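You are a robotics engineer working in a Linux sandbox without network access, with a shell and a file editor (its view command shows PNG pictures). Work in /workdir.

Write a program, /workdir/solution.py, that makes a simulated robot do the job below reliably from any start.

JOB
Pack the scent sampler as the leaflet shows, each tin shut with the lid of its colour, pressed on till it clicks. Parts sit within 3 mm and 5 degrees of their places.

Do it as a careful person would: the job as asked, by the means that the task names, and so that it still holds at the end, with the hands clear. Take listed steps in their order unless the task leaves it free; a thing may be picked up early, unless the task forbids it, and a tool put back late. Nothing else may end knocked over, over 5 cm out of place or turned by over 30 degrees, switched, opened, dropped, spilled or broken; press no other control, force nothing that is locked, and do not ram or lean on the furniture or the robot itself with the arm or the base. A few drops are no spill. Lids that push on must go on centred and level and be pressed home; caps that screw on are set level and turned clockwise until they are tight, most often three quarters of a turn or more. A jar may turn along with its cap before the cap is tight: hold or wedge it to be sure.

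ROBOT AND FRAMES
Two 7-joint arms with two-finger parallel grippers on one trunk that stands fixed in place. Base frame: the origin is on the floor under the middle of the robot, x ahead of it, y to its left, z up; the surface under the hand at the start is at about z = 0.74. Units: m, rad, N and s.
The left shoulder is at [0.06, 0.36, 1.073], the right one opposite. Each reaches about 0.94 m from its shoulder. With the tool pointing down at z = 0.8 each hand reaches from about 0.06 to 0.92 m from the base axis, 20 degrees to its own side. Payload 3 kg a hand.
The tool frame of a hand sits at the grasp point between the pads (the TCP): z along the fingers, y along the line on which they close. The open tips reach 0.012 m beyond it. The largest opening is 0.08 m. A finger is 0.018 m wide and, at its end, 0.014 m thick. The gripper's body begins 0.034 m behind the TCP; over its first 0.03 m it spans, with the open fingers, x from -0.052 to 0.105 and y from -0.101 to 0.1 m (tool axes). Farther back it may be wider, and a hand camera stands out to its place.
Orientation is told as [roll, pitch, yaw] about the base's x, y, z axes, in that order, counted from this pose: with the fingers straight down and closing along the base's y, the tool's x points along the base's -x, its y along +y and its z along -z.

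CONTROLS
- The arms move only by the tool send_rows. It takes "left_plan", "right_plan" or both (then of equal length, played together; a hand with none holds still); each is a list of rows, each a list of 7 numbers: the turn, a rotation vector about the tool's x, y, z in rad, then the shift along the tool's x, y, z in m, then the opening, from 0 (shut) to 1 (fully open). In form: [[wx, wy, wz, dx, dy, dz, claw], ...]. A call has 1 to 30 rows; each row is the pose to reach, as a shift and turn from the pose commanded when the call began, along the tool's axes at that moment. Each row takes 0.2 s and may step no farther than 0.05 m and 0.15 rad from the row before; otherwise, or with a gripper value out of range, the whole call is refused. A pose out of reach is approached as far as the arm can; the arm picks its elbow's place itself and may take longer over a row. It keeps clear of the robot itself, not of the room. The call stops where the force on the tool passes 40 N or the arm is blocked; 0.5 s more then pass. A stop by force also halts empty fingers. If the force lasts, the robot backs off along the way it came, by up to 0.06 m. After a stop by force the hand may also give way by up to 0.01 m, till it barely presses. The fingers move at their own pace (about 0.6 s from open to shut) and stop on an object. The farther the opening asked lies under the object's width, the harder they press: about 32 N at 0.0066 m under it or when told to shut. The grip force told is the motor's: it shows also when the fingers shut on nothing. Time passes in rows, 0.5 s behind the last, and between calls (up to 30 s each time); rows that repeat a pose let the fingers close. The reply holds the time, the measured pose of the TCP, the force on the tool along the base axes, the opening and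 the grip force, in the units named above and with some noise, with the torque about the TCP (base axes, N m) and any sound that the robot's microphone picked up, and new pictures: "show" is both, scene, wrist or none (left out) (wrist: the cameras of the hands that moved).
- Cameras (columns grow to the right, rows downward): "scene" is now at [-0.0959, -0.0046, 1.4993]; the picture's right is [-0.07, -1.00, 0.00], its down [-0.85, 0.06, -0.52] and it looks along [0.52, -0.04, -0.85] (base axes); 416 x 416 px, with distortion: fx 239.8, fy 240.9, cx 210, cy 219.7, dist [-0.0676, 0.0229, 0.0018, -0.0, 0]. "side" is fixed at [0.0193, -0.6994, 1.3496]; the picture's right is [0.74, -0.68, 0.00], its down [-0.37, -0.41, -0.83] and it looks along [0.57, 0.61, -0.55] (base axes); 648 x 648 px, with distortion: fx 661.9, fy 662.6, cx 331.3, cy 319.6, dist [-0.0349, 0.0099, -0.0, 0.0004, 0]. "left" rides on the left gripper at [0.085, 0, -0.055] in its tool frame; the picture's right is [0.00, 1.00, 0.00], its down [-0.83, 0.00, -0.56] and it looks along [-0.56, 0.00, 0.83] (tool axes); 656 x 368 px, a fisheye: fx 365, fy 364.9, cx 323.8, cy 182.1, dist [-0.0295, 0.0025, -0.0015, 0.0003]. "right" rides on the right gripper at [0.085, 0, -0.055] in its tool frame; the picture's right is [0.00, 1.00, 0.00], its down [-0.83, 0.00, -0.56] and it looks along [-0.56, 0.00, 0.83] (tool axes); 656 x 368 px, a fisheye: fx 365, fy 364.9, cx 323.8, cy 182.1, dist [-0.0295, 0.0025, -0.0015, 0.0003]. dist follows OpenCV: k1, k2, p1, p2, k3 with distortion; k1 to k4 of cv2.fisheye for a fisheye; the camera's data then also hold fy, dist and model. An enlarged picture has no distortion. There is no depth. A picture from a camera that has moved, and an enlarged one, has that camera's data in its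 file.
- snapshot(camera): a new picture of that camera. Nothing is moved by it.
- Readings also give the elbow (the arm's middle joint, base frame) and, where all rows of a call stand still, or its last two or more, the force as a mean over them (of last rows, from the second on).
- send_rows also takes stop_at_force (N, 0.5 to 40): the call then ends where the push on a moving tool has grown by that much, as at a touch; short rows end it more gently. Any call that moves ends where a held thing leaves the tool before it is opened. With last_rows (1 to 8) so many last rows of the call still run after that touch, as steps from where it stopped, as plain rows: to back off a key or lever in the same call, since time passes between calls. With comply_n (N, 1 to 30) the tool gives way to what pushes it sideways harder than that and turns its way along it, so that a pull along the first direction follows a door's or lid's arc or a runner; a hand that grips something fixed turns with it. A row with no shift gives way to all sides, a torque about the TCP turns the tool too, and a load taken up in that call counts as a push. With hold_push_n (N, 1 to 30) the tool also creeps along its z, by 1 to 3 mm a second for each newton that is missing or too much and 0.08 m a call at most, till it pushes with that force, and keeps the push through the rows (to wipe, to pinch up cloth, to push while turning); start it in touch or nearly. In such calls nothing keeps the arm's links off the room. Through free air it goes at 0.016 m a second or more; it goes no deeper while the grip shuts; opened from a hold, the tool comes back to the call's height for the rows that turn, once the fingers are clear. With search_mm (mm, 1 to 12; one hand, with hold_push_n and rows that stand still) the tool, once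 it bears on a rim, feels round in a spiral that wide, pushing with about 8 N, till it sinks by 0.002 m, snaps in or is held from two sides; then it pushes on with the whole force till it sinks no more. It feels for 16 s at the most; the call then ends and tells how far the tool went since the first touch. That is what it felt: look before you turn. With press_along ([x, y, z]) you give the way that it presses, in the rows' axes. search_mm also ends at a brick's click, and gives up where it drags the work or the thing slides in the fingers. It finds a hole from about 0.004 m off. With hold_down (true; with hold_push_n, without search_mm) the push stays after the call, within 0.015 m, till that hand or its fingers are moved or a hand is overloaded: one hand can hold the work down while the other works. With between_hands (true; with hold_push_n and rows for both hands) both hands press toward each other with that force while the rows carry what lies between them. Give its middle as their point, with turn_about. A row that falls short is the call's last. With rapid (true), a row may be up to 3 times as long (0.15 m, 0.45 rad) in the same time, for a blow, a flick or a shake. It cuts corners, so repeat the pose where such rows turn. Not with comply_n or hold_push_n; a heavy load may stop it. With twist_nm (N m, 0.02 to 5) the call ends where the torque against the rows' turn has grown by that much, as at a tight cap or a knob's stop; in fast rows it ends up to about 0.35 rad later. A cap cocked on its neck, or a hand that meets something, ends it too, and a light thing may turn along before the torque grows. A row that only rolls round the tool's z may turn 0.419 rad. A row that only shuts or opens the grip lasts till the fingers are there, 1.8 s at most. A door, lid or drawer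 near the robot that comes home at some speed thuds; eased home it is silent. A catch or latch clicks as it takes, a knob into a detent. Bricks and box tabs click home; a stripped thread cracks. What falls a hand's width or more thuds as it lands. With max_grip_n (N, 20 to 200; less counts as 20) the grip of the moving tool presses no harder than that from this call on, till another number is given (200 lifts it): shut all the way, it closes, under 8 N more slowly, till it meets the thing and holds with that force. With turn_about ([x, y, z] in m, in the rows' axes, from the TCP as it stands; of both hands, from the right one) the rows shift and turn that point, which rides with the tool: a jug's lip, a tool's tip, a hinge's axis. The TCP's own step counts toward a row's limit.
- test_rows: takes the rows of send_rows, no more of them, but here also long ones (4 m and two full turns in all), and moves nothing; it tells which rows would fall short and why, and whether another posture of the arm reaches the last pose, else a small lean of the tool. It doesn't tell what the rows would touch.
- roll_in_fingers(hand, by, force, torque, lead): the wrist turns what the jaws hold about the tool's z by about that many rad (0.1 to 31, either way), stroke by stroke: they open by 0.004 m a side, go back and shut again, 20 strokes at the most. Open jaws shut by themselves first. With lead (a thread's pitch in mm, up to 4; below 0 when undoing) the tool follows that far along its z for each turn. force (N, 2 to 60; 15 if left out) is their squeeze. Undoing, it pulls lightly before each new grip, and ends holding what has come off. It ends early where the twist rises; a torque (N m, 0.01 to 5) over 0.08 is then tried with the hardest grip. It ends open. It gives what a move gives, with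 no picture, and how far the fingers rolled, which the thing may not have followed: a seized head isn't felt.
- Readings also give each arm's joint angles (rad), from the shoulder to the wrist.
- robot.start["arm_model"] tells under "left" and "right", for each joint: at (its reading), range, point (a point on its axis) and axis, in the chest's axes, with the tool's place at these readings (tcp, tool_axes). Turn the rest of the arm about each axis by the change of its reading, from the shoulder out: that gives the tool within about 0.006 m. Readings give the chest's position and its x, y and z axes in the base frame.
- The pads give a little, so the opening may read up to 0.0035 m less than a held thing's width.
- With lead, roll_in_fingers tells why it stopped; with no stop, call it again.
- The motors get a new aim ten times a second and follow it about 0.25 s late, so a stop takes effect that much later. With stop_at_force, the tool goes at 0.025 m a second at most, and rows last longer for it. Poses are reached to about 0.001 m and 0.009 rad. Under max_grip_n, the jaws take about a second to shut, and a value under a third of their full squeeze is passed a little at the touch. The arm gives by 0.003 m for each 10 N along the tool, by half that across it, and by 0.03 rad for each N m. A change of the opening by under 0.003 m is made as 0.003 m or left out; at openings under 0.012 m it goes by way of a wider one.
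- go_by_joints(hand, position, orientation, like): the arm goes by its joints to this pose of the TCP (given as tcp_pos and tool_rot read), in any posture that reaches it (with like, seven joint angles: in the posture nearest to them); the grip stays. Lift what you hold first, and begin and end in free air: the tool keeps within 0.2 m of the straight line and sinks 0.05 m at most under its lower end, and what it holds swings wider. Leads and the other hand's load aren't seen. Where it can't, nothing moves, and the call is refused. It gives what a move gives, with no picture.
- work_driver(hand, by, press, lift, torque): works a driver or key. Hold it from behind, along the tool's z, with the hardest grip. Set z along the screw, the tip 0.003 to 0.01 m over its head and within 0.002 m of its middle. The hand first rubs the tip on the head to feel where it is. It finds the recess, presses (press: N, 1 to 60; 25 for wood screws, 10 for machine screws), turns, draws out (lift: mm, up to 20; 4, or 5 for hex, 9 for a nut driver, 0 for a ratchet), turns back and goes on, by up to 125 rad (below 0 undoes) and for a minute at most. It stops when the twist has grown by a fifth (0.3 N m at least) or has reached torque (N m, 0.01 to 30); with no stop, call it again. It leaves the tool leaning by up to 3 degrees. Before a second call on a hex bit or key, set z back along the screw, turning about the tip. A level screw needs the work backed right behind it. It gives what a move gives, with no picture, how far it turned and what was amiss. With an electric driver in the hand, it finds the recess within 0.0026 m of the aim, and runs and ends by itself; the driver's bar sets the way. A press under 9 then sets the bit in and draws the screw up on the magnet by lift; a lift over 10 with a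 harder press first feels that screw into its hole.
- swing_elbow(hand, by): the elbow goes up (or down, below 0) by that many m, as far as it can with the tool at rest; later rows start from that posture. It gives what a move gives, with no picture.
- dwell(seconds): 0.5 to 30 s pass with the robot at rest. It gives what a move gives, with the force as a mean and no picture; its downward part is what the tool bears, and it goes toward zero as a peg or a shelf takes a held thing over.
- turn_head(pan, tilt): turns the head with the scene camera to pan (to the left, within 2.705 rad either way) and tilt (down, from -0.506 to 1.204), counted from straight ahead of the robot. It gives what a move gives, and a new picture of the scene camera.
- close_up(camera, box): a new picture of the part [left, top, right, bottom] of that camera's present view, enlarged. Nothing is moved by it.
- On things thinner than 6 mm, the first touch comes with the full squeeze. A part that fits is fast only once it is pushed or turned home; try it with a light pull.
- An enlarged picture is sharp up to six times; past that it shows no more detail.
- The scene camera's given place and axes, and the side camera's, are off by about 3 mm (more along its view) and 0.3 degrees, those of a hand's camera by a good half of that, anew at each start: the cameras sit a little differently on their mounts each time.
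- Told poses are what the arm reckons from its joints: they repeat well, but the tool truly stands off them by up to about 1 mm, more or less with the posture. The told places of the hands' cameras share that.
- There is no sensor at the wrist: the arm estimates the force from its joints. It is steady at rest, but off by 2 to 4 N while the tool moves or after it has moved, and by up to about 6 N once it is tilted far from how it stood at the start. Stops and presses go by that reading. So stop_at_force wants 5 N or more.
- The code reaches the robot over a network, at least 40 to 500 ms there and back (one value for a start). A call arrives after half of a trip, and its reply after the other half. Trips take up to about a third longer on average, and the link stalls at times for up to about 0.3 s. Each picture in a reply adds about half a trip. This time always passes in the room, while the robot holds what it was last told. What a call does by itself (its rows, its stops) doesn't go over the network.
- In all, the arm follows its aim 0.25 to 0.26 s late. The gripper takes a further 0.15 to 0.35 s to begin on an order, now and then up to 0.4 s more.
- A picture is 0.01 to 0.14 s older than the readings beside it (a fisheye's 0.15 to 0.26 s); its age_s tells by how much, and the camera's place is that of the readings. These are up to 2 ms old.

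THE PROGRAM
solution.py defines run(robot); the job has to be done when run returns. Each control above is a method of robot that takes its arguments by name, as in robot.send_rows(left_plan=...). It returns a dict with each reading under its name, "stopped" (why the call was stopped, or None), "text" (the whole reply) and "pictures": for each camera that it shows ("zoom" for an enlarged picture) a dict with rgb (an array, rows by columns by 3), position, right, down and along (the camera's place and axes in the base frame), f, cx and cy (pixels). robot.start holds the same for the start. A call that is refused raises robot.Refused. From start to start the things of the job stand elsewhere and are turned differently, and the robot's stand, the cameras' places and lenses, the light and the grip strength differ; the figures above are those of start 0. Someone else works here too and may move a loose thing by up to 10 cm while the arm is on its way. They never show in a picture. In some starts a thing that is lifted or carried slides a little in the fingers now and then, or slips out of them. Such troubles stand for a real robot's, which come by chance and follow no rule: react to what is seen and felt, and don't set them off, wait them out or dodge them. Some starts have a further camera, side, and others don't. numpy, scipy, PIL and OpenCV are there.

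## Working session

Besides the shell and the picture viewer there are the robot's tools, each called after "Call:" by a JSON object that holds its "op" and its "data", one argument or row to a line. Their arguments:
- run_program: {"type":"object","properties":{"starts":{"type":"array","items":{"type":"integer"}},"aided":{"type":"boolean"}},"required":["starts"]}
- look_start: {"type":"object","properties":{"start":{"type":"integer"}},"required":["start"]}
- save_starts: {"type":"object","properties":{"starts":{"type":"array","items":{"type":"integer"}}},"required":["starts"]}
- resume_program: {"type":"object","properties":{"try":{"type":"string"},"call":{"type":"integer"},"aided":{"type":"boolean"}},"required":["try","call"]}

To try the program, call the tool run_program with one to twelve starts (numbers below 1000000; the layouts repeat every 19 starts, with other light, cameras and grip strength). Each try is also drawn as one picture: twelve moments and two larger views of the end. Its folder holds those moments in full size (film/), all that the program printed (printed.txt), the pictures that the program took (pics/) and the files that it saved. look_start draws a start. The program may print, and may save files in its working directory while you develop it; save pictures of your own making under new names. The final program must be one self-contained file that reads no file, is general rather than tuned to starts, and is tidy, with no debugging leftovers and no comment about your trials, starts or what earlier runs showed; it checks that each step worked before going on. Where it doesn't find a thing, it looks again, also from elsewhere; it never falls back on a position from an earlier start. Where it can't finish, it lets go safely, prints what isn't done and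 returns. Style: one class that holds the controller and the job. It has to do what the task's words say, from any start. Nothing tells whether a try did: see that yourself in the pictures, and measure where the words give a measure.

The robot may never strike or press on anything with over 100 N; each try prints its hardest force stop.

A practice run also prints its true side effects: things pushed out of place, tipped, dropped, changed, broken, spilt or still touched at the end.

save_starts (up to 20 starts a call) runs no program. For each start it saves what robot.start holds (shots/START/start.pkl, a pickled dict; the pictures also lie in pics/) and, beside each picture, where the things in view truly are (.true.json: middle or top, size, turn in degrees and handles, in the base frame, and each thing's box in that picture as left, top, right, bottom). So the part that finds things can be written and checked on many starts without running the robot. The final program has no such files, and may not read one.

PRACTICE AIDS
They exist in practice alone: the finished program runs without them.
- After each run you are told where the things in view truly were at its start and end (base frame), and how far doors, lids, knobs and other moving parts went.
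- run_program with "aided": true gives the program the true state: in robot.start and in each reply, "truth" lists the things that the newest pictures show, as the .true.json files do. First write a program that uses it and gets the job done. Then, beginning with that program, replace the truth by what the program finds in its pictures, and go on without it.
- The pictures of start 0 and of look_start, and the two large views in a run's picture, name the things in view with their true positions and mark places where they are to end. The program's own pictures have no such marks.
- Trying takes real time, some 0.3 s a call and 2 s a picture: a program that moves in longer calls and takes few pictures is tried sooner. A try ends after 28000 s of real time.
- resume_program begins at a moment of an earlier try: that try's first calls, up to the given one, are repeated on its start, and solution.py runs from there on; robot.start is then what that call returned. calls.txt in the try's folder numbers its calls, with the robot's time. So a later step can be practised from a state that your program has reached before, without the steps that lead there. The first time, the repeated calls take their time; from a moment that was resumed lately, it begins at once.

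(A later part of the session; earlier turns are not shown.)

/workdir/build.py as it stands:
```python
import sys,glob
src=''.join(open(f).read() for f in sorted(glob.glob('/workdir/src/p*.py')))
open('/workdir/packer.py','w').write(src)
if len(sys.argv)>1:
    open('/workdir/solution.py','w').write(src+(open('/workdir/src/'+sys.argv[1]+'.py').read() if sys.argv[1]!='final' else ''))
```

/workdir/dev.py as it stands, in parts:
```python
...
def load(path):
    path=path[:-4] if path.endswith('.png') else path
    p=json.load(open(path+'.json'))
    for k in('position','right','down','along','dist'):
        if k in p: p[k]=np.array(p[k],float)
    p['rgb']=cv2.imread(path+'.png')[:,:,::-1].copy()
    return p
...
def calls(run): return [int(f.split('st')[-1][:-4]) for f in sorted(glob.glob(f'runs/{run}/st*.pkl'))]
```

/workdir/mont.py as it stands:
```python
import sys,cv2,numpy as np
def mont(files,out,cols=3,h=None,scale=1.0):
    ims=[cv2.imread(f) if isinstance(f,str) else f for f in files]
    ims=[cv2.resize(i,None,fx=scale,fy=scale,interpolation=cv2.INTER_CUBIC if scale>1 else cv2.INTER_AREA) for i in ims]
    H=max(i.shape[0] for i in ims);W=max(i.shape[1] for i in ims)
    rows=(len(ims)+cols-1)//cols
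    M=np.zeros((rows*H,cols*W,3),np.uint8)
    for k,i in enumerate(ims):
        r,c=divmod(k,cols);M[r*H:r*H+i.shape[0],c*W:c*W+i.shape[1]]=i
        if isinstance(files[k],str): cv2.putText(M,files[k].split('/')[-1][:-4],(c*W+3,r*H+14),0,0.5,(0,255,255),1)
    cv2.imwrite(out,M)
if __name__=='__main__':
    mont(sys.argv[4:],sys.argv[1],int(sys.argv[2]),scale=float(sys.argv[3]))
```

```bash
cd /workdir; cat src/p4_find.py src/p5_plan.py src/log.py; cat dev.py sh.py ed.py
```

```text
    # ------------------------------------------------------------------ finding things

    def resting_ways(self, name, way):
        """Orientations in which a thing may rest: "upright", "leaning" on an edge or "fallen"."""
        shape = self.shapes[name]
        step = min(0.3, 0.011 / shape.radius)
        turns = self.frame(turn=np.arange(0, shape.period or step, step)[:, None] * UP)
        if way == "upright":
            return turns
        headings = self.frame(turn=np.arange(0, 2 * np.pi, step)[:, None] * UP)
        if way == "leaning":
            lean = self.frame(turn=(min(0.45, 0.016 / shape.radius), 0, 0))
            if shape.period:
                headings = headings[::len(headings) // 4]
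            return (headings[:, None] @ lean @ np.linalg.inv(headings)[:, None] @ turns).reshape(-1, 4, 4)
        return np.concatenate([headings @ self.frame(turn=(shape.lying, 0, 0)),
                               turns @ self.frame(turn=(np.pi, 0, 0))])

    def guesses(self, name, pictures, middle, span, way, floor):
        """Poses on a grid round `middle`, as far as the thing's main paint shows nearby."""
        shape = self.shapes[name]
        spots = shape.spots[shape.paints == shape.paints[0]]
        anchor = spots.mean(0).astype(float)
        reach = np.linalg.norm(spots - anchor, axis=1).min() + 5 * MM
        ways = self.resting_ways(name, way)
        ways[:, 2, 3] = floor - self.apply(ways, shape.corners)[..., 2].min(1)
        anchors = self.apply(ways, anchor[None])[:, 0]
        step = shape.grid * (1.5 if way != "upright" else 1)
        grid = np.stack(np.meshgrid(*[np.arange(-side, side + step, step) + centre for centre, side
                                      in zip(middle, np.broadcast_to(span, 2))],
                                    [anchors[:, 2].mean()]), -1).reshape(-1, 3)
        grid = grid[self.clearance(self.frame(grid), np.zeros((1, 3)), self.may_overlap(name),
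                                   -np.inf) > 4 * MM]
        likely = np.zeros(len(grid), bool)
        for picture in pictures:
            bare = (picture.paints[shape.paints[0]] < 0.6).astype(np.uint8)
            bare = cv2.morphologyEx(bare, cv2.MORPH_CLOSE, np.ones((2, 2), np.uint8))
            columns, rows, inside = self.pixels(picture, grid)
            likely |= inside & (cv2.distanceTransform(bare, cv2.DIST_L2, 3)[rows, columns] / picture.f
                                * np.linalg.norm(grid - picture.position, axis=1) < reach)
        places, which = np.divmod(np.arange(likely.sum() * len(ways)), len(ways))
        some = self.random.permutation(len(places))[:250000]
        poses = ways[which[some]]
        poses[:, :2, 3] = grid[likely][places[some], :2] - anchors[which[some], :2]
        return poses

    def sightings(self, name, pictures, middle, span, way="upright", floor=None, keep=4):
        """Fits of a thing within `span` of `middle`, the best first."""
        shape, level = self.shapes[name], way == "upright"
        floor = shape.floor if floor is None else floor
        poses = self.guesses(name, pictures, middle, span, way, floor)
        swing = min(0.15, 0.006 / shape.radius)
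        spin = swing if shape.period or not level else 0
        freedom = [shape.grid * 0.7] * 2 + ([0, 0, 0] if level else [0.004, swing, swing]) + [spin]
        doubt = [0.01, 0.01] + ([1.5 * MM, 0.006, 0.006] if level else [0.01, 0.2, 0.2])
        screens = self.screens(name)
        found = [self.fit(shape, pose, pictures, doubt + [0.2], screens)
                 for pose in self.search(shape, poses, pictures, freedom, keep)]
        return sorted(found, key=lambda sighting: -sighting.score)

    def screens(self, *but):
        """The known things that may hide others."""
        return [(pose, self.shapes[name].opaque) for name, pose in self.poses.items()
                if name not in but]

    # ------------------------------------------------------------------ planning

    def clearance(self, poses, points, but=(), floor=BOARD_TOP):
        """For each pose, how far its points stay from the floor and the known things."""
        cloud = self.apply(poses.astype(np.float32), points.astype(np.float32))
        least = np.minimum(cloud[..., 2].min(1) - floor, 0.04)
        cloud = cloud.reshape(-1, 3)
        for name, pose in self.poses.items():
            shape = self.shapes[name]
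            corners = self.apply(pose, shape.corners)
            near = np.flatnonzero(((cloud > corners.min(0) - 0.04)
                                   & (cloud < corners.max(0) + 0.04)).all(1))
            if name not in but and len(near):
                local = self.apply(np.linalg.inv(pose), cloud[near])
                depths = [(local @ s.planes[:, :3].T + s.planes[:, 3]).max(1) for s in shape.solids]
                np.minimum.at(least, near // len(points), np.min(depths, 0))
        return least

    def awkwardness(self, hand, tools):
        """The cost of tool poses for lean and wrist roll; infinite where they are out of reach."""
        joints, reached = self.solve(hand, tools)
        lean = np.pi - self.tilt(tools)
        cost = 2 * lean + 0.1 * joints[:, 6] ** 2 + 0.5 * np.maximum(0, 1.2 - joints[:, 3])
        return np.where(reached, cost, np.inf)

    def options(self, hand, name, pose, tip=0.0):
        """The tool poses of all holds and spins on a thing at `pose`, their cost and room.

        With `tip`, the thing is tipped that far about the line on which the fingers close.
        """
        shape = self.shapes[name]
        tipped = self.frame(turn=(0, tip, 0))
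        tipped[2, 3] = -self.apply(tipped, shape.corners)[:, 2].min()
        spun = pose @ self.frame(turn=shape.spins[:, None] * UP) @ tipped
        tools = np.array([spun @ hold.grasp for hold in shape.holds])
        cost, room = np.full(tools.shape[:2], np.inf), np.zeros(tools.shape[:2])
        fair = (tools[..., 2, 2] < -0.5) & (np.abs(tools[..., 2, 1]) < 0.45)
        if fair.any():
            cost[fair] = self.awkwardness(hand, tools[fair])
        floor = min(BOARD_TOP, self.apply(pose, shape.corners)[:, 2].min() + MM)
        carried = self.riders(name)
        for k, hold in enumerate(shape.holds):
            fair = np.isfinite(cost[k])
            if fair.any():
                fingers = self.hand_points(hold.width + LEAST_SPARE)
                room[k, fair] = np.minimum(
                    self.clearance(tools[k, fair], fingers, carried, floor),
                    self.clearance(tools[k, fair], self.hand.body_skin, carried, floor) - 2 * MM)
                cost[k] += hold.penalty + 4 * np.abs(tools[k, :, 2, 1])
        cost += np.where(room > 1.2 * MM, np.maximum(0, 1 - room / (5 * MM)), np.inf)
        return Record(hand=hand, tools=tools, cost=cost, room=room)

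    def riders(self, name):
        """A thing and what moves with it."""
        if name.endswith("lid") and name in self.packed:
            return [name, PLAN[name][0]]
        return [name]

    def best_move(self, name, picks, drops, shifts):
        """The cheapest way to take a thing by one of `picks` and leave it by one of `drops`.

        `shifts` tells by how many spins the two may differ.
        """
        best = Record(cost=np.inf)
        for pick, drop in zip(picks, drops):
            for shift in shifts:
                ends = np.roll(drop.tools, -shift, 1)
                turn = np.arccos(np.clip((pick.tools[..., :3, 0] * ends[..., :3, 0]).sum(-1), -1, 1))
                cost = pick.cost + np.roll(drop.cost, -shift, 1) + 0.1 * turn
                cost += 0.3 * (pick.hand != self.working)
                k = np.unravel_index(np.argmin(cost), cost.shape)
                if cost[k] < best.cost:
                    best = Record(cost=cost[k], hand=pick.hand, pick=pick.tools[k], drop=ends[k],
                                  width=self.shapes[name].holds[k[0]].width, room=pick.room[k],
                                  drop_room=np.roll(drop.room, -shift, 1)[k])
        return best

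    def goal(self, name):
        base, x, y, z, turn = PLAN[name]
        return self.poses[base] @ self.frame(np.array([x, y, z]) * MM, np.radians(turn) * UP)

    def free_spots(self, name, near):
        """Level poses on the board with room for a thing, by their distance from the points `near`."""
        shape, outline = self.shapes[name], self.board_outline
        grid = np.stack(np.meshgrid(np.arange(0.3, 0.9, 0.015), np.arange(-0.7, 0.6, 0.015),
                                    [BOARD_TOP]), -1).reshape(-1, 3)
        grid = grid[(grid[:, :2] @ outline[:, :2].T + outline[:, 2]).max(1) < -shape.radius / 2]
        spots = self.frame(grid, UP * (self.yaw(self.poses[name]) if shape.period else 0))
        room = self.clearance(spots, shape.skin, [name], -np.inf)
        cost = sum(np.linalg.norm(grid - point, axis=1) for point in near) - 4 * room
        cost[room < 12 * MM] = np.inf
        while np.isfinite(cost.min()):
            k = np.argmin(cost)
            yield spots[k]
            cost[np.linalg.norm(grid - grid[k], axis=1) < 0.05] = np.inf

    def route(self, name):
        """The next move of a thing: to its place, or to a spot from where it can get there."""
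        shape, here, goal = self.shapes[name], self.poses[name], self.goal(name)
        count, upright = len(shape.spins), self.tilt(here) < 0.12
        if shape.period:
            shifts = [0, count // 2]
        else:
            shifts = [0] if name in self.labelled else range(count)
        picks = [self.options(hand, name, here) for hand in HANDS]
        drops = [self.options(hand, name, goal) for hand in HANDS]
        if not all(np.isfinite([o.cost for o in options]).any() for options in (picks, drops)):
            raise Trouble(f"no hand can get at the {name} or its place")
        direct = self.best_move(name, picks, drops, shifts)
        direct.final = True
        best = direct if upright or shape.period else Record(cost=np.inf)
        for tried, spot in enumerate(self.free_spots(name, (here[:3, 3], goal[:3, 3]))):
            if best.cost < 3.5 + tried or tried > 20:
                break
            rests = [self.options(hand, name, spot) for hand in HANDS]
            for tip in (0,) if self.tilt(here) < 0.7 else (0, -0.3, 0.3, -0.6, 0.6):
                stops = rests if not tip else [self.options(hand, name, spot, tip) for hand in HANDS]
                for k in [0] if shape.period else range(count):
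                    move = self.best_move(name, picks, stops, [k])
                    onward = self.best_move(name, rests, drops, [shift - k for shift in shifts])
                    move.cost += 2.5 + 6 * abs(tip) + min(onward.cost, np.inf if upright else 6)
                    if move.cost < best.cost:
                        best, move.final = move, False
        if not np.isfinite(best.cost):
            raise Trouble(f"there is no way to bring the {name} to its place")
        return best

    def vantage(self, point, distance, earlier=(), hands=HANDS, subject=()):
        """A hand and tool pose to look at a point from, on another side than the `earlier` eyes."""
        views = [(heading, slant) for heading in np.arange(16) * np.pi / 8 for slant in (0.3, 0.6, 0.85)]
        ways = np.array([[np.cos(h) * np.sin(s), np.sin(h) * np.sin(s), -np.cos(s)] for h, s in views])
        eyes = point - distance * ways
        tools = np.array([self.viewing(eye, point, view[0]) for eye, view in zip(eyes, views)])
        points = np.vstack([self.hand_points(WIDEST_GAP)[::5], self.hand.body_skin])
        cost = np.where(self.clearance(tools, points) > 0.025, 0.0, np.inf)
        cost += [2.0 * self.hidden(eye, point[None], self.screens(*subject))[0] for eye in eyes]
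        for eye in earlier:
            cost += 6 * np.maximum(0, ways @ self.unit(point - eye) - 0.5) ** 2 / 0.25
        costs = np.array([cost + self.awkwardness(hand, tools) + (hand != self.working)
                          for hand in hands])
        hand, view = np.unravel_index(np.argmin(costs), costs.shape)
        if np.isfinite(costs[hand, view]):
            return hands[hand], tools[view]
        if distance > 0.5:
            raise Trouble("there is nowhere to look from")
        return self.vantage(point, distance + 0.06, earlier, hands, subject)

    def crossing(self, hand, target, points, but, margin):
        """The lowest way across to above `target` on which the tool's `points` keep clear."""
        start = self.aims[hand]
        middles = self.winding(hand, target)[:-1] or [self.between(start, target, 0.5)]
        inward = self.unit((self.shoulders[hand] - middles[0][:3, 3]) * [1, 1, 0])
        lowest = max(start[2, 3], target[2, 3])
        tries = [(rise, detour) for rise in np.arange(0, 0.3, 0.012) for detour in (0, 0.06, 0.14)]
        for rise, detour in sorted(tries, key=lambda pair: pair[0] + 0.6 * pair[1]):
            way = [start, *(self.shifted(pose, inward * detour) for pose in middles), target]
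            way = [self.shifted(pose, UP * (lowest + rise - pose[2, 3])) for pose in way]
            steps = np.concatenate([self.between(a, b, np.linspace(0, 1, 9))
                                    for a, b in zip(way, way[1:])])
            if self.clearance(steps, points, but).min() > margin:
                return way
        raise Trouble("the way is blocked")


def _hook():
    import functools, pickle, time
    f=open('log.txt','w',buffering=1); depth=[0]; T={}; calls=[0]
    np.set_printoptions(precision=1,suppress=True,linewidth=200)
    def log(*a): print('%3d'%calls[0]+' '*depth[0],*a,file=f)
    NM={'case':'sampler case','cover':'case cover','first short divider':'short divider','second short divider':'short divider','leaflet':'sampler leaflet'}
    def err(P,name,pose):
        ts=T.get(NM.get(name,name)); c=P.apply(pose,P.shapes[name].centre[None])[0]
        s='%s y%.1f t%.1f'%(c*1000,np.degrees(P.yaw(pose)),np.degrees(P.tilt(pose)))
        if ts:
            t=min(ts,key=lambda t:np.linalg.norm(c-t['centre']))
            s+=' |err %s y%.0f t%d'%((c-t['centre'])*1000,P.wrap(np.degrees(P.yaw(pose))-t['yaw'],np.degrees(P.shapes[name].period or 2*np.pi)),t['tilt'])
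        return s
    def wrap(name,before=None,after=None):
        old=getattr(Packer,name)
        @functools.wraps(old)
        def new(P,*a,**k):
            if before: log(name,before(P,*a,**k)); depth[0]+=1
            try: r=old(P,*a,**k)
            except Exception as e:
                if before and not getattr(e,'seen',0): log('!!',name,repr(e)[:200]); e.seen=1
                raise
            finally:
                if before: depth[0]-=1
            if after:
                s=after(P,r,*a,**k)
                if s: log(name,s)
            return r
        setattr(Packer,name,new)
    def called(P,r,control,**k):
        calls[0]+=1; new={}
        for t in r.get('truth') or []: new.setdefault(t['name'],[]).append(t)
        T.update(new)
        if control in('snapshot','close_up'):
            pickle.dump(dict(poses=P.poses,shifts=P.camera_shifts,T=T,held=P.held,grasp=P.grasp,packed=P.packed,readings={k:v for k,v in P.readings.items() if k.startswith(('left_','right_'))},pic={k:{a:b for a,b in v.items() if a!='rgb'} for k,v in r['pictures'].items()}),open('st%03d.pkl'%calls[0],'wb'))
            return
        ex=[l for l in r['text'].split('\n') if not l.startswith(('t:','left','right','chest','head','stopped'))]
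        if r.get('stopped') or ex or 'hold_push_n' in k:
            h=P.working; return '%s %s F%s %s'%((r.get('stopped') or '').replace('the force on the tool changed by as much as was asked','F').split('; the commanded')[0][:150],np.array(r[h+'_tcp_pos'])*1000,np.array(r[h+'_ft_force']),ex)
    wrap('call',None,called)
    first=lambda P,*a,**k:a[0] if a else ''
    for n in('install','locate','look_round','survey','calibrate','transfer','press','let_go','find_case_again','align','read_label','pick'): wrap(n,first)
    for n in('hand_over','turn_over','bring_case_nearer','inspect'):
        if hasattr(Packer,n): wrap(n,first)
    wrap('calibrate',None,lambda P,r,h:'%s'%(P.camera_shifts[h]*1000))
    wrap('refit',None,lambda P,r,n,*a,**k:'%s e%.2f p%.2f n%d %s'%(n,r.edges,r.paint,r.count,err(P,n,r.pose)))
    wrap('seek',None,lambda P,r,n,*a,**k:'%s s%.2f %s'%(n,r.score,err(P,n,r.pose) if r.score else ''))
    wrap('read_label',None,lambda P,r,n,*a:'%s %s'%(n in P.labelled,err(P,n,P.poses[n])))
    wrap('route',None,lambda P,r,n:'%s final=%s cost %.1f pick %s lean %.0f yaw %.0f drop %s lean %.0f yaw %.0f room %.1f %.1f'%(r.hand,r.final,r.cost,r.pick[:3,3]*1000,180-np.degrees(P.tilt(r.pick)),np.degrees(P.yaw(r.pick@TOOL_DOWN)),r.drop[:3,3]*1000,180-np.degrees(P.tilt(r.drop)),np.degrees(P.yaw(r.drop@TOOL_DOWN)),r.room*1000,r.drop_room*1000))
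    wrap('set_down',None,lambda P,r,*a,**k:'short by %.1f'%(r*1000))
    wrap('pick',None,lambda P,r,n,m:'gap %.1f'%(P.gap(m.hand)*1000))
    wrap('press',None,lambda P,r,n:str(r))
    wrap('crossing',None,lambda P,r,*a:'z %.3f'%r[-1][2,3] if P.held else None)
    wrap('is_in_place',None,lambda P,r,n:'%s %s'%(r,np.array(P.misfit(n))*1000) if P.misfit(n)[0]<0.03 else None)
    def end(P,r):
        pickle.dump(dict(poses=P.poses,packed=P.packed),open('end.pkl','wb')); return 't %.0f cpu %.0f'%(P.readings['t'],time.process_time())
    wrap('work',None,end)
    return log,wrap,T
_log,_wrap,_T=_hook()
import json,cv2,numpy as np,glob
from mont import mont
def load(path):
    path=path[:-4] if path.endswith('.png') else path
    p=json.load(open(path+'.json'))
    for k in('position','right','down','along','dist'):
        if k in p: p[k]=np.array(p[k],float)
    p['rgb']=cv2.imread(path+'.png')[:,:,::-1].copy()
    return p
def proj(p,X):
    d=np.asarray(X,float)-p['position']; x,y,z=d@p['right'],d@p['down'],d@p['along']
    fy=p.get('fy',p['f'])
    if p.get('model')=='fisheye':
        r=np.hypot(x,y)+1e-12; th=np.arctan2(r,z); k=p['dist']
        td=th*(1+k[0]*th**2+k[1]*th**4+k[2]*th**6+k[3]*th**8)
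        a,b=td*x/r,td*y/r
    else:
        a,b=x/z,y/z
        if p.get('model')=='radial':
            k=p['dist'];r2=a*a+b*b;s=1+k[0]*r2+k[1]*r2**2+k[4]*r2**3
            a,b=a*s+2*k[2]*a*b+k[3]*(r2+2*a*a),b*s+k[2]*(r2+2*b*b)+2*k[3]*a*b
    return np.stack([p['cx']+p['f']*a,p['cy']+fy*b],-1)
def ortho(p,O,U,V,ur,vr,res,grid=0.01,gain=1.0):
    us=np.arange(ur[0],ur[1],res);vs=np.arange(vr[0],vr[1],res)
    X=np.array(O)+us[None,:,None]*np.array(U)+vs[:,None,None]*np.array(V)
    m=proj(p,X).astype(np.float32)
    im=cv2.remap(p['rgb'],m[...,0],m[...,1],cv2.INTER_CUBIC)[:,:,::-1].copy()
    if gain!=1: im=(255*(im/255.)**(1/gain)).astype(np.uint8)
    if grid:
        for u in np.arange(np.ceil(ur[0]/grid),ur[1]/grid)*grid:
            x=int(round((u-ur[0])/res));cv2.line(im,(x,0),(x,8),(0,255,255),1);cv2.putText(im,'%d'%round(u*1000),(x-8,20),0,0.35,(0,255,255),1)
        for v in np.arange(np.ceil(vr[0]/grid),vr[1]/grid)*grid:
            y=int(round((v-vr[0])/res));cv2.line(im,(0,y),(8,y),(0,255,255),1);cv2.putText(im,'%d'%round(v*1000),(10,y+4),0,0.35,(0,255,255),1)
    return im
import pickle
from scipy.spatial.transform import Rotation as Rot
def truth(s):
    T={}
    for f in sorted(glob.glob(f'shots/{s}/pics/*.true.json')):
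        for t in json.load(open(f))['things']: T[(t['name'],tuple(t['centre']))]=t
    return list(T.values())
def tpose(t):
    a=np.radians(t['yaw']); M=np.eye(4); M[:3,:3]=Rot.from_rotvec([0,0,a]).as_matrix(); M[:3,3]=t['centre']; M[2,3]-=t['size'][2]/2
    if t['name']=='sampler case': M[:3,3]+=M[:3,1]*0.008
    return M
def mk():
    import packer
    P=packer.Packer.__new__(packer.Packer); P.random=np.random.default_rng(0); P.shapes=P.make_shapes(); return P
def draw(P,pic,items,scale=1,gain=1.3):
    im=(255*(pic.rgb[:,:,::-1]/255.)**(1/gain)).astype(np.uint8); im=cv2.resize(im,None,fx=scale,fy=scale,interpolation=cv2.INTER_CUBIC)
    for it in items:
        sh,pose=it[:2]; ch=P.visible_edges(sh,pose,pic,it[2] if len(it)>2 else [])
        for u,v in P.project(pic,P.apply(pose,sh.points[ch].astype(float))):
            cv2.circle(im,(int(((u+.5)*scale-.5)*16),int(((v+.5)*scale-.5)*16)),18,(255,255,0),-1,cv2.LINE_AA,4)
    return im
from types import SimpleNamespace as NS
def mk(s=0):
    import packer
    return packer.Packer(NS(start=pickle.load(open(f'shots/{s}/start.pkl','rb'))))
def state(run,call):
    """Packer + picture as they were at a picture call of a logged run"""
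    import packer
    s=pickle.load(open(f'runs/{run}/st%03d.pkl'%call,'rb')); P=mk(int(run.split('start')[1])%19)
    P.poses,P.camera_shifts,P.held,P.grasp,P.packed,P.T=s['poses'],s['shifts'],s['held'],s['grasp'],s['packed'],s['T']; P.readings={**P.readings,**s['readings']}
    (cam,meta),=s['pic'].items()
    sts=sorted(glob.glob(f'runs/{run}/st*.pkl')); fs=[f for f in sorted(glob.glob(f'runs/{run}/pics/*.png'),key=lambda f:int(f.split('/')[-1].split('_')[0])) if '/000_' not in f]
    f=fs[sts.index(f'runs/{run}/st%03d.pkl'%call)]; raw=dict(meta,rgb=cv2.imread(f)[:,:,::-1].copy())
    hand=min(('left','right'),key=lambda h:np.linalg.norm(P.tool(h)[:3,3]-raw['position'])); P.working=hand
    return P,P.taken_by(hand,raw)
def calls(run): return [int(f.split('st')[-1][:-4]) for f in sorted(glob.glob(f'runs/{run}/st*.pkl'))]
"""sh.py run scale call:name[,name] ...  -> v/a.png with the fitted outlines (as followed / weighed up)"""
from dev import *
import sys
run=sys.argv[1]; ims=[]
for a in sys.argv[3:]:
    c,ns=a.split(':'); P,pic=state(run,int(c)); items=[]
    for n in filter(None,ns.split(',')):
        n=[k for k in P.shapes if k[:2]+k.split()[-1][0]==n][0]
        ok=P.weigh_up(P.working,pic) if n==P.held else P.follow(n,[pic])
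        items.append((P.shapes[n],P.poses[n],P.screens(n))); print(c,n,ok,np.round(P.place_of(n)*1000,1),round(np.degrees(P.tilt(P.poses[n])),1))
    im=draw(P,pic,items); cv2.putText(im,c,(5,20),0,0.7,(0,255,255),2); ims.append(im)
mont(ims,'v/a.png',min(len(ims),3 if float(sys.argv[2])<0.9 else 2),scale=float(sys.argv[2]))
import glob
def rep(a,b,count=1):
    hits=[f for f in glob.glob('/workdir/src/p*.py') if a in open(f).read()]
    assert len(hits)==1,(a,hits); s=open(hits[0]).read(); assert s.count(a)==count,(a,s.count(a)); open(hits[0],'w').write(s.replace(a,b))
def span(a,b,new):
    """replace from the start of text a up to the start of text b (or end of file if b is None)"""
    hits=[f for f in glob.glob('/workdir/src/p*.py') if a in open(f).read()]
    assert len(hits)==1,(a,hits); s=open(hits[0]).read(); i=s.index(a); j=s.index(b,i+1) if b else len(s); open(hits[0],'w').write(s[:i]+new+s[j:])
def method(name,new):
    """replace a whole method (decorators are kept)"""
    import re
    a='    def %s('%name; hits=[f for f in glob.glob('/workdir/src/p*.py') if a in open(f).read()]
    assert len(hits)==1,(a,hits); s=open(hits[0]).read(); i=s.index(a); m=re.search(r'\n\n(    def |    @|    # ---|\ndef )',s[i:])
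    j=i+m.start()+1 if m else len(s); open(hits[0],'w').write(s[:i]+new+(s[j:] if new else s[j+1:]))
```

```bash
cd /workdir; python build.py >/dev/null; python sh.py 013_start26 0.9 48:lod,cac 53:lod,cac; sed -n 121,260p runs/013_start26/log.txt | grep -v "refit case" | cut -c1-150 | tail -60
```

```text
48 long divider True [623.4 -44.  811.2] 4.4
48 case True [615.7 -41.8 766.9] 0.0
53 long divider True [623.6 -43.  797.5] 0.2
53 case False [615.5 -41.9 767.1] 0.0
180  locate first short divider
186   refit first short divider e0.89 p0.94 n234 [ 615.  -190.7  763.5] y-0.5 t0.3 |err [1.  0.3 0.5] y-0 t0
186  transfer first short divider
186   route right final=True cost 0.4 pick [ 630.9 -190.7  776.1] lean 0 yaw -0 drop [638.7 -12.5 784.5] lean 0 yaw -0 room 7.6 3.3
186   pick first short divider
189    refit first short divider e0.61 p0.97 n82 [ 614.8 -190.9  763.6] y-0.4 t0.3 |err [0.8 0.1 0.6] y-0 t0
192   pick gap 3.0
192   crossing z 0.823
193   align right
194    refit first short divider e0.78 p0.82 n71 [621.8 -11.  813.1] y-0.4 t3.0 |err [ 0.8 -0.   3.1] y-0 t1
196    refit first short divider e0.79 p0.82 n70 [622.1 -13.2 798.4] y-0.4 t0.0 |err [ 0.1 -0.2  3.4] y-0 t3
198    refit first short divider e0.80 p0.82 n70 [621.9 -14.1 798.5] y-0.4 t0.1 |err [-0.1 -0.1  3.5] y-0 t3
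200    refit first short divider e0.81 p0.82 n70 [621.8 -15.1 799.3] y-0.4 t0.1 |err [ 0.8 -0.1  3.3] y-0 t3
202    refit first short divider e0.80 p0.82 n70 [621.6 -15.1 798.9] y0.8 t0.2 |err [ 0.6 -0.1  2.9] y-0 t3
203   call stopped in row 8 (right hand): F [638.4 -16.2 801.4] F[ 2.5 -0.3  0.6] []
203   set_down short by 20.1
204   align right
205    refit first short divider e0.89 p0.82 n67 [621.  -15.7 798. ] y1.3 t6.8 |err [-0.   0.3  3. ] y0 t5
207    refit first short divider e0.88 p0.82 n67 [619.9 -15.  797.8] y1.5 t0.1 |err [-0.1  0.   2.8] y-0 t2
209    refit first short divider e0.88 p0.82 n67 [620.3 -13.2 797.9] y-0.3 t0.2 |err [-0.7 -0.2  2.9] y-0 t2
210   call stopped in row 13 (right hand): F [636.2 -14.2 786.6] F[-1.1 -1.7  1.4] []
210   set_down short by 3.4
211   align right
212    refit first short divider e0.88 p0.82 n67 [621.  -12.5 797.9] y-0.3 t0.1 |err [ 0.  -0.5  2.9] y-0 t2
213   call stopped in row 13 (right hand): F [637.  -14.2 783.9] F[-1.2  0.2  1.1] []
213   set_down short by 0.7
216  refit first short divider e0.81 p0.97 n50 [621.8 -13.3 771.6] y-0.4 t0.0 |err [-0.2 -0.3  0.6] y-0 t0
216  is_in_place True [1.5 0.1 9.8]
216 install second short divider
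216  locate second short divider
223   refit second short divider e0.89 p0.93 n188 [ 503.4 -311.2  769.2] y90.1 t0.0 |err [0.4 0.8 0.2] y0 t0
223  transfer second short divider
223   route right final=True cost 0.8 pick [ 503.4 -295.2  781.7] lean 0 yaw 90 drop [638.  -72.7 783.9] lean 0 yaw 0 room 4.7 3.3
223   pick second short divider
225    refit second short divider e0.61 p0.97 n80 [ 503.8 -311.6  769.1] y90.1 t0.0 |err [0.8 0.4 0.1] y0 t0
228   pick gap 3.0
228   crossing z 0.822
230   align right
231    refit second short divider e0.55 p0.97 n74 [621.6 -71.9 809.6] y0.6 t0.2 |err [0.6 0.1 0.6] y-0 t0
233    refit second short divider e0.56 p0.97 n73 [621.5 -69.9 798.1] y-0.4 t0.2 |err [0.5 0.1 0.1] y-0 t0
235    refit second short divider e0.56 p0.97 n73 [621.2 -70.7 798.1] y-0.4 t0.2 |err [1.2 0.3 0.1] y-0 t0
237    refit second short divider e0.57 p0.97 n73 [621.3 -72.5 796.8] y0.5 t0.3 |err [1.3 0.5 0.8] y0 t0
238   call stopped in row 6 (right hand): F [638.3 -74.5 805.9] F[-0.6  0.   0.2] []
238   set_down short by 22.4
239   align right
240    refit second short divider e0.69 p0.82 n72 [621.3 -73.9 799.7] y0.4 t3.1 |err [0.3 0.1 3.7] y0 t0
242    refit second short divider e0.70 p0.82 n71 [620.6 -72.7 798.9] y1.1 t0.3 |err [0.6 0.3 2.9] y0 t3
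243   call stopped in row 9 (right hand): F [639.2 -74.  795.9] F[1.4 1.2 0.2] []
243   set_down short by 16.6
244   align right
245    refit second short divider e0.88 p0.82 n70 [619.2 -74.9 797.3] y1.0 t9.1 |err [0.2 0.1 2.3] y0 t7
247    refit second short divider e0.88 p0.82 n70 [618.7 -75.4 797.7] y-0.4 t0.2 |err [-0.3  0.6  2.7] y-0 t2
249    refit second short divider e0.89 p0.82 n71 [619.8 -77.1 797.2] y-0.9 t0.5 |err [-0.2 -0.1  2.2] y0 t2
251    refit second short divider e0.88 p0.82 n70 [619.1 -76.3 797.5] y-1.3 t0.4 |err [0.1 0.7 2.5] y-0 t2
253    refit second short divider e0.87 p0.82 n70 [618.4 -73.9 798.5] y-1.3 t0.2 |err [-0.6  0.1  2.5] y-0 t2
255    refit second short divider e0.88 p0.82 n70 [619.3 -76.3 797.6] y-1.3 t0.3 |err [0.3 0.7 2.6] y-0 t2
257    refit second short divider e0.88 p0.82 n70 [619.2 -76.3 797.7] y-1.3 t0.2 |err [0.2 0.7 2.7] y-0 t2
258    !! align Trouble('the second short divider cannot be lined up with its place')
258  let_go 
258   crossing z 0.818
```

View /workdir/v/a.png

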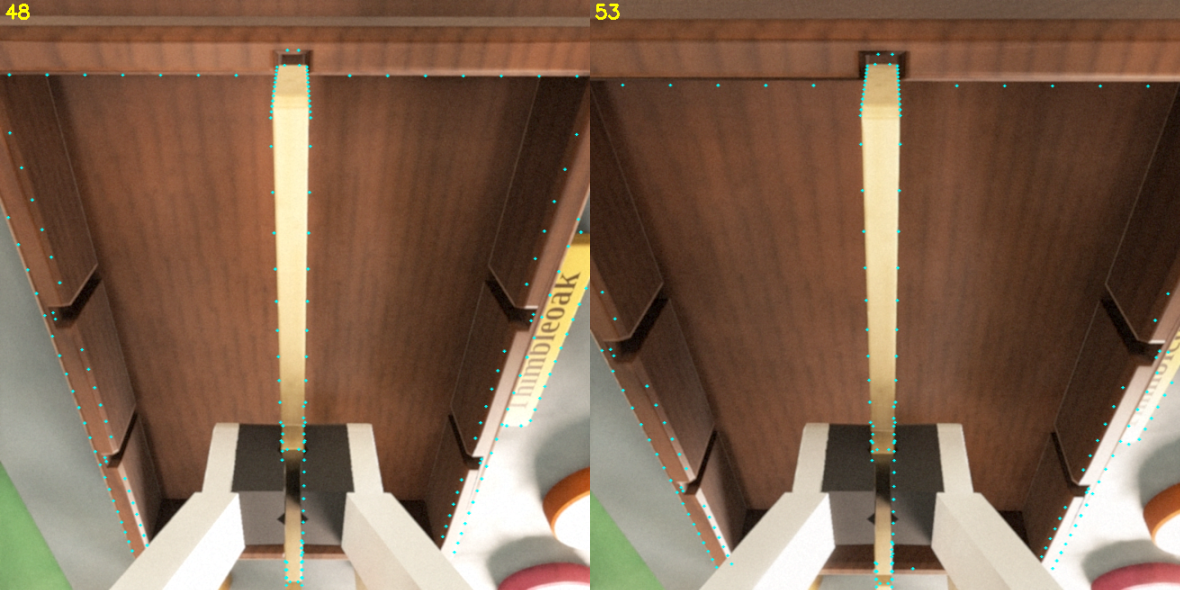

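```bash
cd /workdir; awk '$1>=192 && $1<=213' runs/013_start26/log.txt | cut -c1-140; sed -n 193,203p runs/013_start26/calls.txt | cut -c1-250; python - <<'E'
import pickle,numpy as np
from dev import *
for c in calls('013_start26'):
    if 192<c<213 or 230<c<258:
        s=pickle.load(open(f'runs/013_start26/st%03d.pkl'%c,'rb')); r=s['readings']; print(c,np.round(np.array(r['right_tcp_pos'])*1000,1),np.round(np.degrees(r['right_tool_rot']),2))
E
```

```text
192   pick gap 3.0
192   crossing z 0.823
193   align right
194    refit first short divider e0.78 p0.82 n71 [621.8 -11.  813.1] y-0.4 t3.0 |err [ 0.8 -0.   3.1] y-0 t1
194    refit case e0.72 p0.81 n77 [614.7 -42.2 767.9] y-90.4 t0.1 |err [ 0.7 -0.2  0.9] y-0 t0
196    refit first short divider e0.79 p0.82 n70 [622.1 -13.2 798.4] y-0.4 t0.0 |err [ 0.1 -0.2  3.4] y-0 t3
196    refit case e0.75 p0.80 n40 [614.6 -43.6 768.1] y-90.4 t0.1 |err [ 0.6 -1.6  1.1] y-0 t0
198    refit first short divider e0.80 p0.82 n70 [621.9 -14.1 798.5] y-0.4 t0.1 |err [-0.1 -0.1  3.5] y-0 t3
198    refit case e0.75 p0.80 n40 [614.6 -44.2 768.1] y-90.4 t0.1 |err [ 0.6 -2.2  1.1] y-0 t0
200    refit first short divider e0.81 p0.82 n70 [621.8 -15.1 799.3] y-0.4 t0.1 |err [ 0.8 -0.1  3.3] y-0 t3
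200    refit case e0.65 p0.80 n39 [614.5 -44.4 767.5] y-89.2 t0.1 |err [ 0.5 -2.4  0.5] y1 t0
202    refit first short divider e0.80 p0.82 n70 [621.6 -15.1 798.9] y0.8 t0.2 |err [ 0.6 -0.1  2.9] y-0 t3
202    refit case e0.64 p0.80 n39 [614.7 -44.4 767.1] y-88.8 t0.0 |err [ 0.7 -2.4  0.1] y1 t0
203   call stopped in row 8 (right hand): F [638.4 -16.2 801.4] F[ 2.5 -0.3  0.6] []
203   set_down short by 20.1
204   align right
205    refit first short divider e0.89 p0.82 n67 [621.  -15.7 798. ] y1.3 t6.8 |err [-0.   0.3  3. ] y0 t5
205    refit case e0.62 p0.80 n37 [613.5 -44.8 767.2] y-88.4 t0.0 |err [ 0.5 -1.8  0.2] y2 t0
207    refit first short divider e0.88 p0.82 n67 [619.9 -15.  797.8] y1.5 t0.1 |err [-0.1  0.   2.8] y-0 t2
207    refit case e0.72 p0.77 n40 [612.7 -42.  768.1] y-90.3 t0.2 |err [-0.3  1.   1.1] y-0 t0
209    refit first short divider e0.88 p0.82 n67 [620.3 -13.2 797.9] y-0.3 t0.2 |err [-0.7 -0.2  2.9] y-0 t2
209    refit case e0.71 p0.80 n39 [612.7 -42.2 767.9] y-90.2 t0.1 |err [-0.3  0.8  0.9] y-0 t0
210   call stopped in row 13 (right hand): F [636.2 -14.2 786.6] F[-1.1 -1.7  1.4] []
210   set_down short by 3.4
211   align right
212    refit first short divider e0.88 p0.82 n67 [621.  -12.5 797.9] y-0.3 t0.1 |err [ 0.  -0.5  2.9] y-0 t2
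212    refit case e0.72 p0.80 n41 [613.  -41.8 767.9] y-90.3 t0.1 |err [-0.   0.2  0.9] y-0 t0
213   call stopped in row 13 (right hand): F [637.  -14.2 783.9] F[-1.2  0.2  1.1] []
213   set_down short by 0.7
193 482.7 s send_rows
194 483.3 s close_up
195 486.3 s send_rows
196 486.8 s close_up
197 489.4 s send_rows
198 489.9 s close_up
199 492.4 s send_rows
200 492.9 s close_up
201 495.4 s send_rows
202 496.0 s close_up
203 499.2 s send_rows
194 [637.3 -11.8 823.6] [-0.11 -0.4  -0.52]
196 [637.3 -14.3 809.8] [ 0.11 -3.38 -0.46]
198 [637. -15. 810.] [ 0.11 -3.38 -0.46]
200 [637.  -16.3 810.9] [ 0.11 -3.38 -0.46]
202 [636.7 -16.  810.7] [ 0.06 -3.78  0.69]
205 [637.1 -16.1 807.1] [ 0.23 -3.67  1.09]
207 [635.1 -15.5 808.8] [  0.11 -10.49   1.43]
209 [635.3 -14.2 809.1] [  0.11 -10.71  -0.4 ]
212 [636.  -13.3 809.2] [  0.11 -10.71  -0.4 ]
231 [638.1 -72.4 822.2] [0.17 0.11 0.52]
233 [638.2 -70.9 810.8] [ 0.17  0.11 -0.52]
235 [638.2 -71.9 810.8] [ 0.17  0.11 -0.52]
237 [637.7 -73.4 809.4] [0.17 0.11 0.4 ]
240 [638.2 -74.7 809.2] [-0.4  -0.11  0.4 ]
242 [637.3 -73.7 809.4] [ 0.   -2.92  0.92]
245 [636.7 -75.6 805.2] [ 0.17 -3.72  0.4 ]
247 [635.  -76.4 808.3] [ -0.69 -12.66  -0.69]
249 [635.7 -78.  807.6] [ -0.69 -12.38  -1.2 ]
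251 [635.3 -77.7 807.8] [ -0.8  -12.49  -1.6 ]
253 [634.4 -75.2 809. ] [ -0.8  -12.89  -1.72]
255 [635.5 -77.6 807.9] [ -0.8  -12.49  -1.72]
257 [635.5 -77.7 808. ] [ -0.8  -12.61  -1.72]
```

```bash
cd /workdir; python sh.py 013_start26 0.9 198:fid,cac 253:sed,cac
```

```text
198 first short divider True [621.9 -14.1 798.5] 0.1
198 case True [614.6 -44.2 768.1] 0.1
253 second short divider True [618.4 -73.9 798.5] 0.2
253 case True [612.9 -46.6 766.1] 0.1
```

View /workdir/v/a.png

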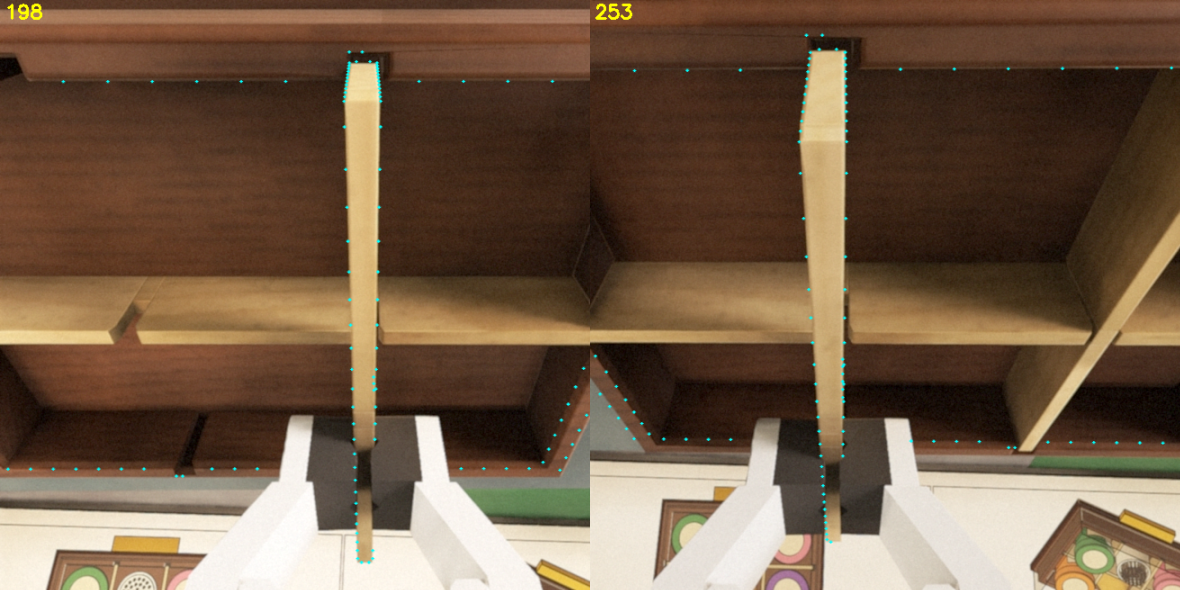

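```bash
cd /workdir; ls runs; cat cal.py | head -60; cat t2.py | head -40; ls runs/013_start26/pics | wc -l; du -sh runs
```

```text
002_start0
003_start0
004_start0
005_start0
006_start1
007_start7
008_start102
008_start121
008_start26
008_start45
008_start64
008_start83
009_start19
009_start20
009_start21
009_start22
009_start23
009_start24
009_start25
009_start26
009_start27
009_start28
010_start21
011_start26
012_start26
013_start26
from dev import *
def regress(P,name,views,params,doubt,rounds=3,fixz=False):
    """views: list of (pic,pose[,screens]); params: {label: fn(points mm)->displacement per unit}"""
    sh=P.shapes[name]; base=sh.points.copy(); D=[f(base*1000.) for f in params.values()]; val=np.zeros(len(D))
    poses=[v[1] for v in views]
    for it in range(rounds):
        sh.points=(base+sum(d*v for d,v in zip(D,val))).astype(np.float32)
        A=[];b=[];n=len(views); res=[]
        for k,v in enumerate(views):
            scr=v[2] if len(v)>2 else []
            r=P.fit(sh,poses[k],[v[0]],doubt,scr,window=0.002 if it==0 else 0.001); poses[k]=r.pose; res.append(r.edges)
            ch=P.visible_edges(sh,r.pose,v[0],scr); J,o,c=P.edge_offsets(sh,r.pose,v[0],ch,0.0012 if it==0 else 0.0006)
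            w=np.sqrt(c/(1+(o/(0.001 if it==0 else 0.0004))**2))/0.0003
            row=np.zeros((len(ch),6*n+len(D))); row[:,6*k:6*k+6]=J
            for j,d in enumerate(D): row[:,6*n+j]=(J[:,:3]*(d[ch]@r.pose[:3,:3].T)).sum(1)
            A.append(row*w[:,None]); b.append(o*w)
        pr=np.r_[np.tile(1/np.array(doubt),n),np.full(len(D),1/0.003)]
        A=np.vstack(A+[np.diag(pr)]); b=np.concatenate(b+[np.zeros(len(pr))])
        x=np.linalg.lstsq(A,b,rcond=None)[0]; val+=x[6*n:]; sd=np.sqrt(np.diag(np.linalg.inv(A.T@A)))[6*n:]
    print(name,' '.join('%s %+.2f(%.2f)'%(k,v*1000,s*1000) for k,v,s in zip(params,val,sd)),'edges',np.round(res,2))
    sh.points=base; return poses
def ax(i,v,cond=lambda p:True):
    def f(p):
        d=np.zeros_like(p); m=(np.abs(np.abs(p[:,i])-v)<0.02)&cond(p); d[m,i]=np.where(p[m,i]<0,-1,1); return d
    return f
def rad(cond):
    def f(p):
        r=np.hypot(p[:,0],p[:,1]); d=np.zeros_like(p); m=cond(r,p[:,2]); d[m,:2]=p[m,:2]/r[m,None]; return d
    return f
def zz(cond):
    def f(p):
        d=np.zeros_like(p); d[cond(np.hypot(p[:,0],p[:,1]),p[:,2]),2]=1; return d
    return f
if __name__=='__main__':
    P=mk(); A='runs/005_start0/pics/'; B='runs/004_start0/pics/'; C='runs/010_start21/pics/'
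    def V(name,f,pos,yaw):
        pic=P.develop(load(f)); sh=P.shapes[name]; pose=P.frame(pos,[0,0,np.radians(yaw)])
        return pic,P.search(sh,pose[None],[pic],[.003,.003,0,0,0,.02 if sh.period else 0],1)[0]
    vs=[V('case',A+k+'_zoom',[0.573,-0.092,0.752],-90) for k in('006','010','015','019','024','029','034','038')]+[V('case',C+k+'_zoom',[0.673,-0.092,0.752],-90) for k in('004','009')]
    plate=lambda p:(p[:,1]<-70.5)&(np.abs(p[:,0])<38.5); rest=lambda p:~plate(p)
    ps=regress(P,'case',vs,dict(inx=ax(0,85),iny=ax(1,56),outx=ax(0,93),outy=ax(1,64),z28=ax(2,28),by=ax(1,71,rest),z8=ax(2,8,rest),z0=ax(2,0,rest),px=ax(0,38,plate),py=ax(1,87),pin=ax(1,71,plate),pz=ax(2,8,plate),pz0=ax(2,0,plate),sx=ax(0,88.9),sy=ax(1,59.9)),[.01,.01,.01,.002,.002,.1])
    print(np.round([(p[:3,3]-v[1][:3,3]*[0,0,1])*1000 for p,v in zip(ps,vs)],1).tolist())
    vs=[V('cover',A+k+'_zoom',[0.62,-0.312,0.752],80) for k in('052','055')]+[V('cover',C+'008_zoom',[0.708,-0.372,0.752],-90),V('cover',B+'020_zoom',[0.62,-0.312,0.752],80),V('cover',B+'015_zoom',[0.62,-0.312,0.752],80)]
    ps=regress(P,'cover',vs,dict(y=ax(1,68),top=ax(2,50.5),kr=rad(lambda r,z:r<14),kz0=ax(2,51),z0=ax(2,0)),[.01,.01,.002,.002,.002,.1],4)
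    print(np.round([p[:3,3]*1000 for p in ps],1).tolist())
from dev import *
import time,sys
NM={'case':'sampler case','cover':'case cover','stand':'divider stand','first short divider':'short divider','leaflet':'sampler leaflet'}
def inview(P,sh,pose,pics): return max(len(P.visible_edges(sh,pose,p,[]))/max(1,P.showing(sh,pose[None],p)[0].sum()) for p in pics)
def test(P,pics,T,names):
    out=[]
    for name in names:
        ts=[t for t in T if t['name']==NM.get(name,name)]; sh=P.shapes[name]
        if not ts: continue
        v=inview(P,sh,tpose(ts[0]),pics)
        t0=time.time(); f=P.sightings(name,pics,(0.63,-0.08),(0.3,0.55)); dt=time.time()-t0
        d=[min(np.linalg.norm(P.apply(r.pose,sh.centre[None])[0][:2]-t['centre'][:2]) for t in ts) for r in f]
        good=[r.score for r,x in zip(f,d) if x<0.008]; bad=[r.score for r,x in zip(f,d) if x>0.015]
        out.append((name,v,max(good,default=0),max(bad,default=0),dt,ts[0]['tilt'],f))
    return out
if __name__=='__main__':
    names=['case','cover','stand','long divider','first short divider','match pot','snuffer bell']+[c+k for k in(' tin',' lid') for c in('purple','orange','green','pink')]
    for s in map(int,sys.argv[1:]):
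        P=mk(s); pics=[P.develop(P.robot.start['pictures'][h],P.screens_of_hands()) for h in('left','right')]
        o=test(P,pics,truth(s),names)
        print(s,'%.1fs'%sum(x[4] for x in o),' '.join('%s%s %d/%d'%(n[:2]+n.split()[-1][:1],'' if v>0.8 else '(%d)'%(v*10),g*100,b*100)+('T' if tl else '')+('!' if b>=g and v>0.8 else '') for n,v,g,b,dt,tl,f in o),flush=True)
230
595M	runs
```

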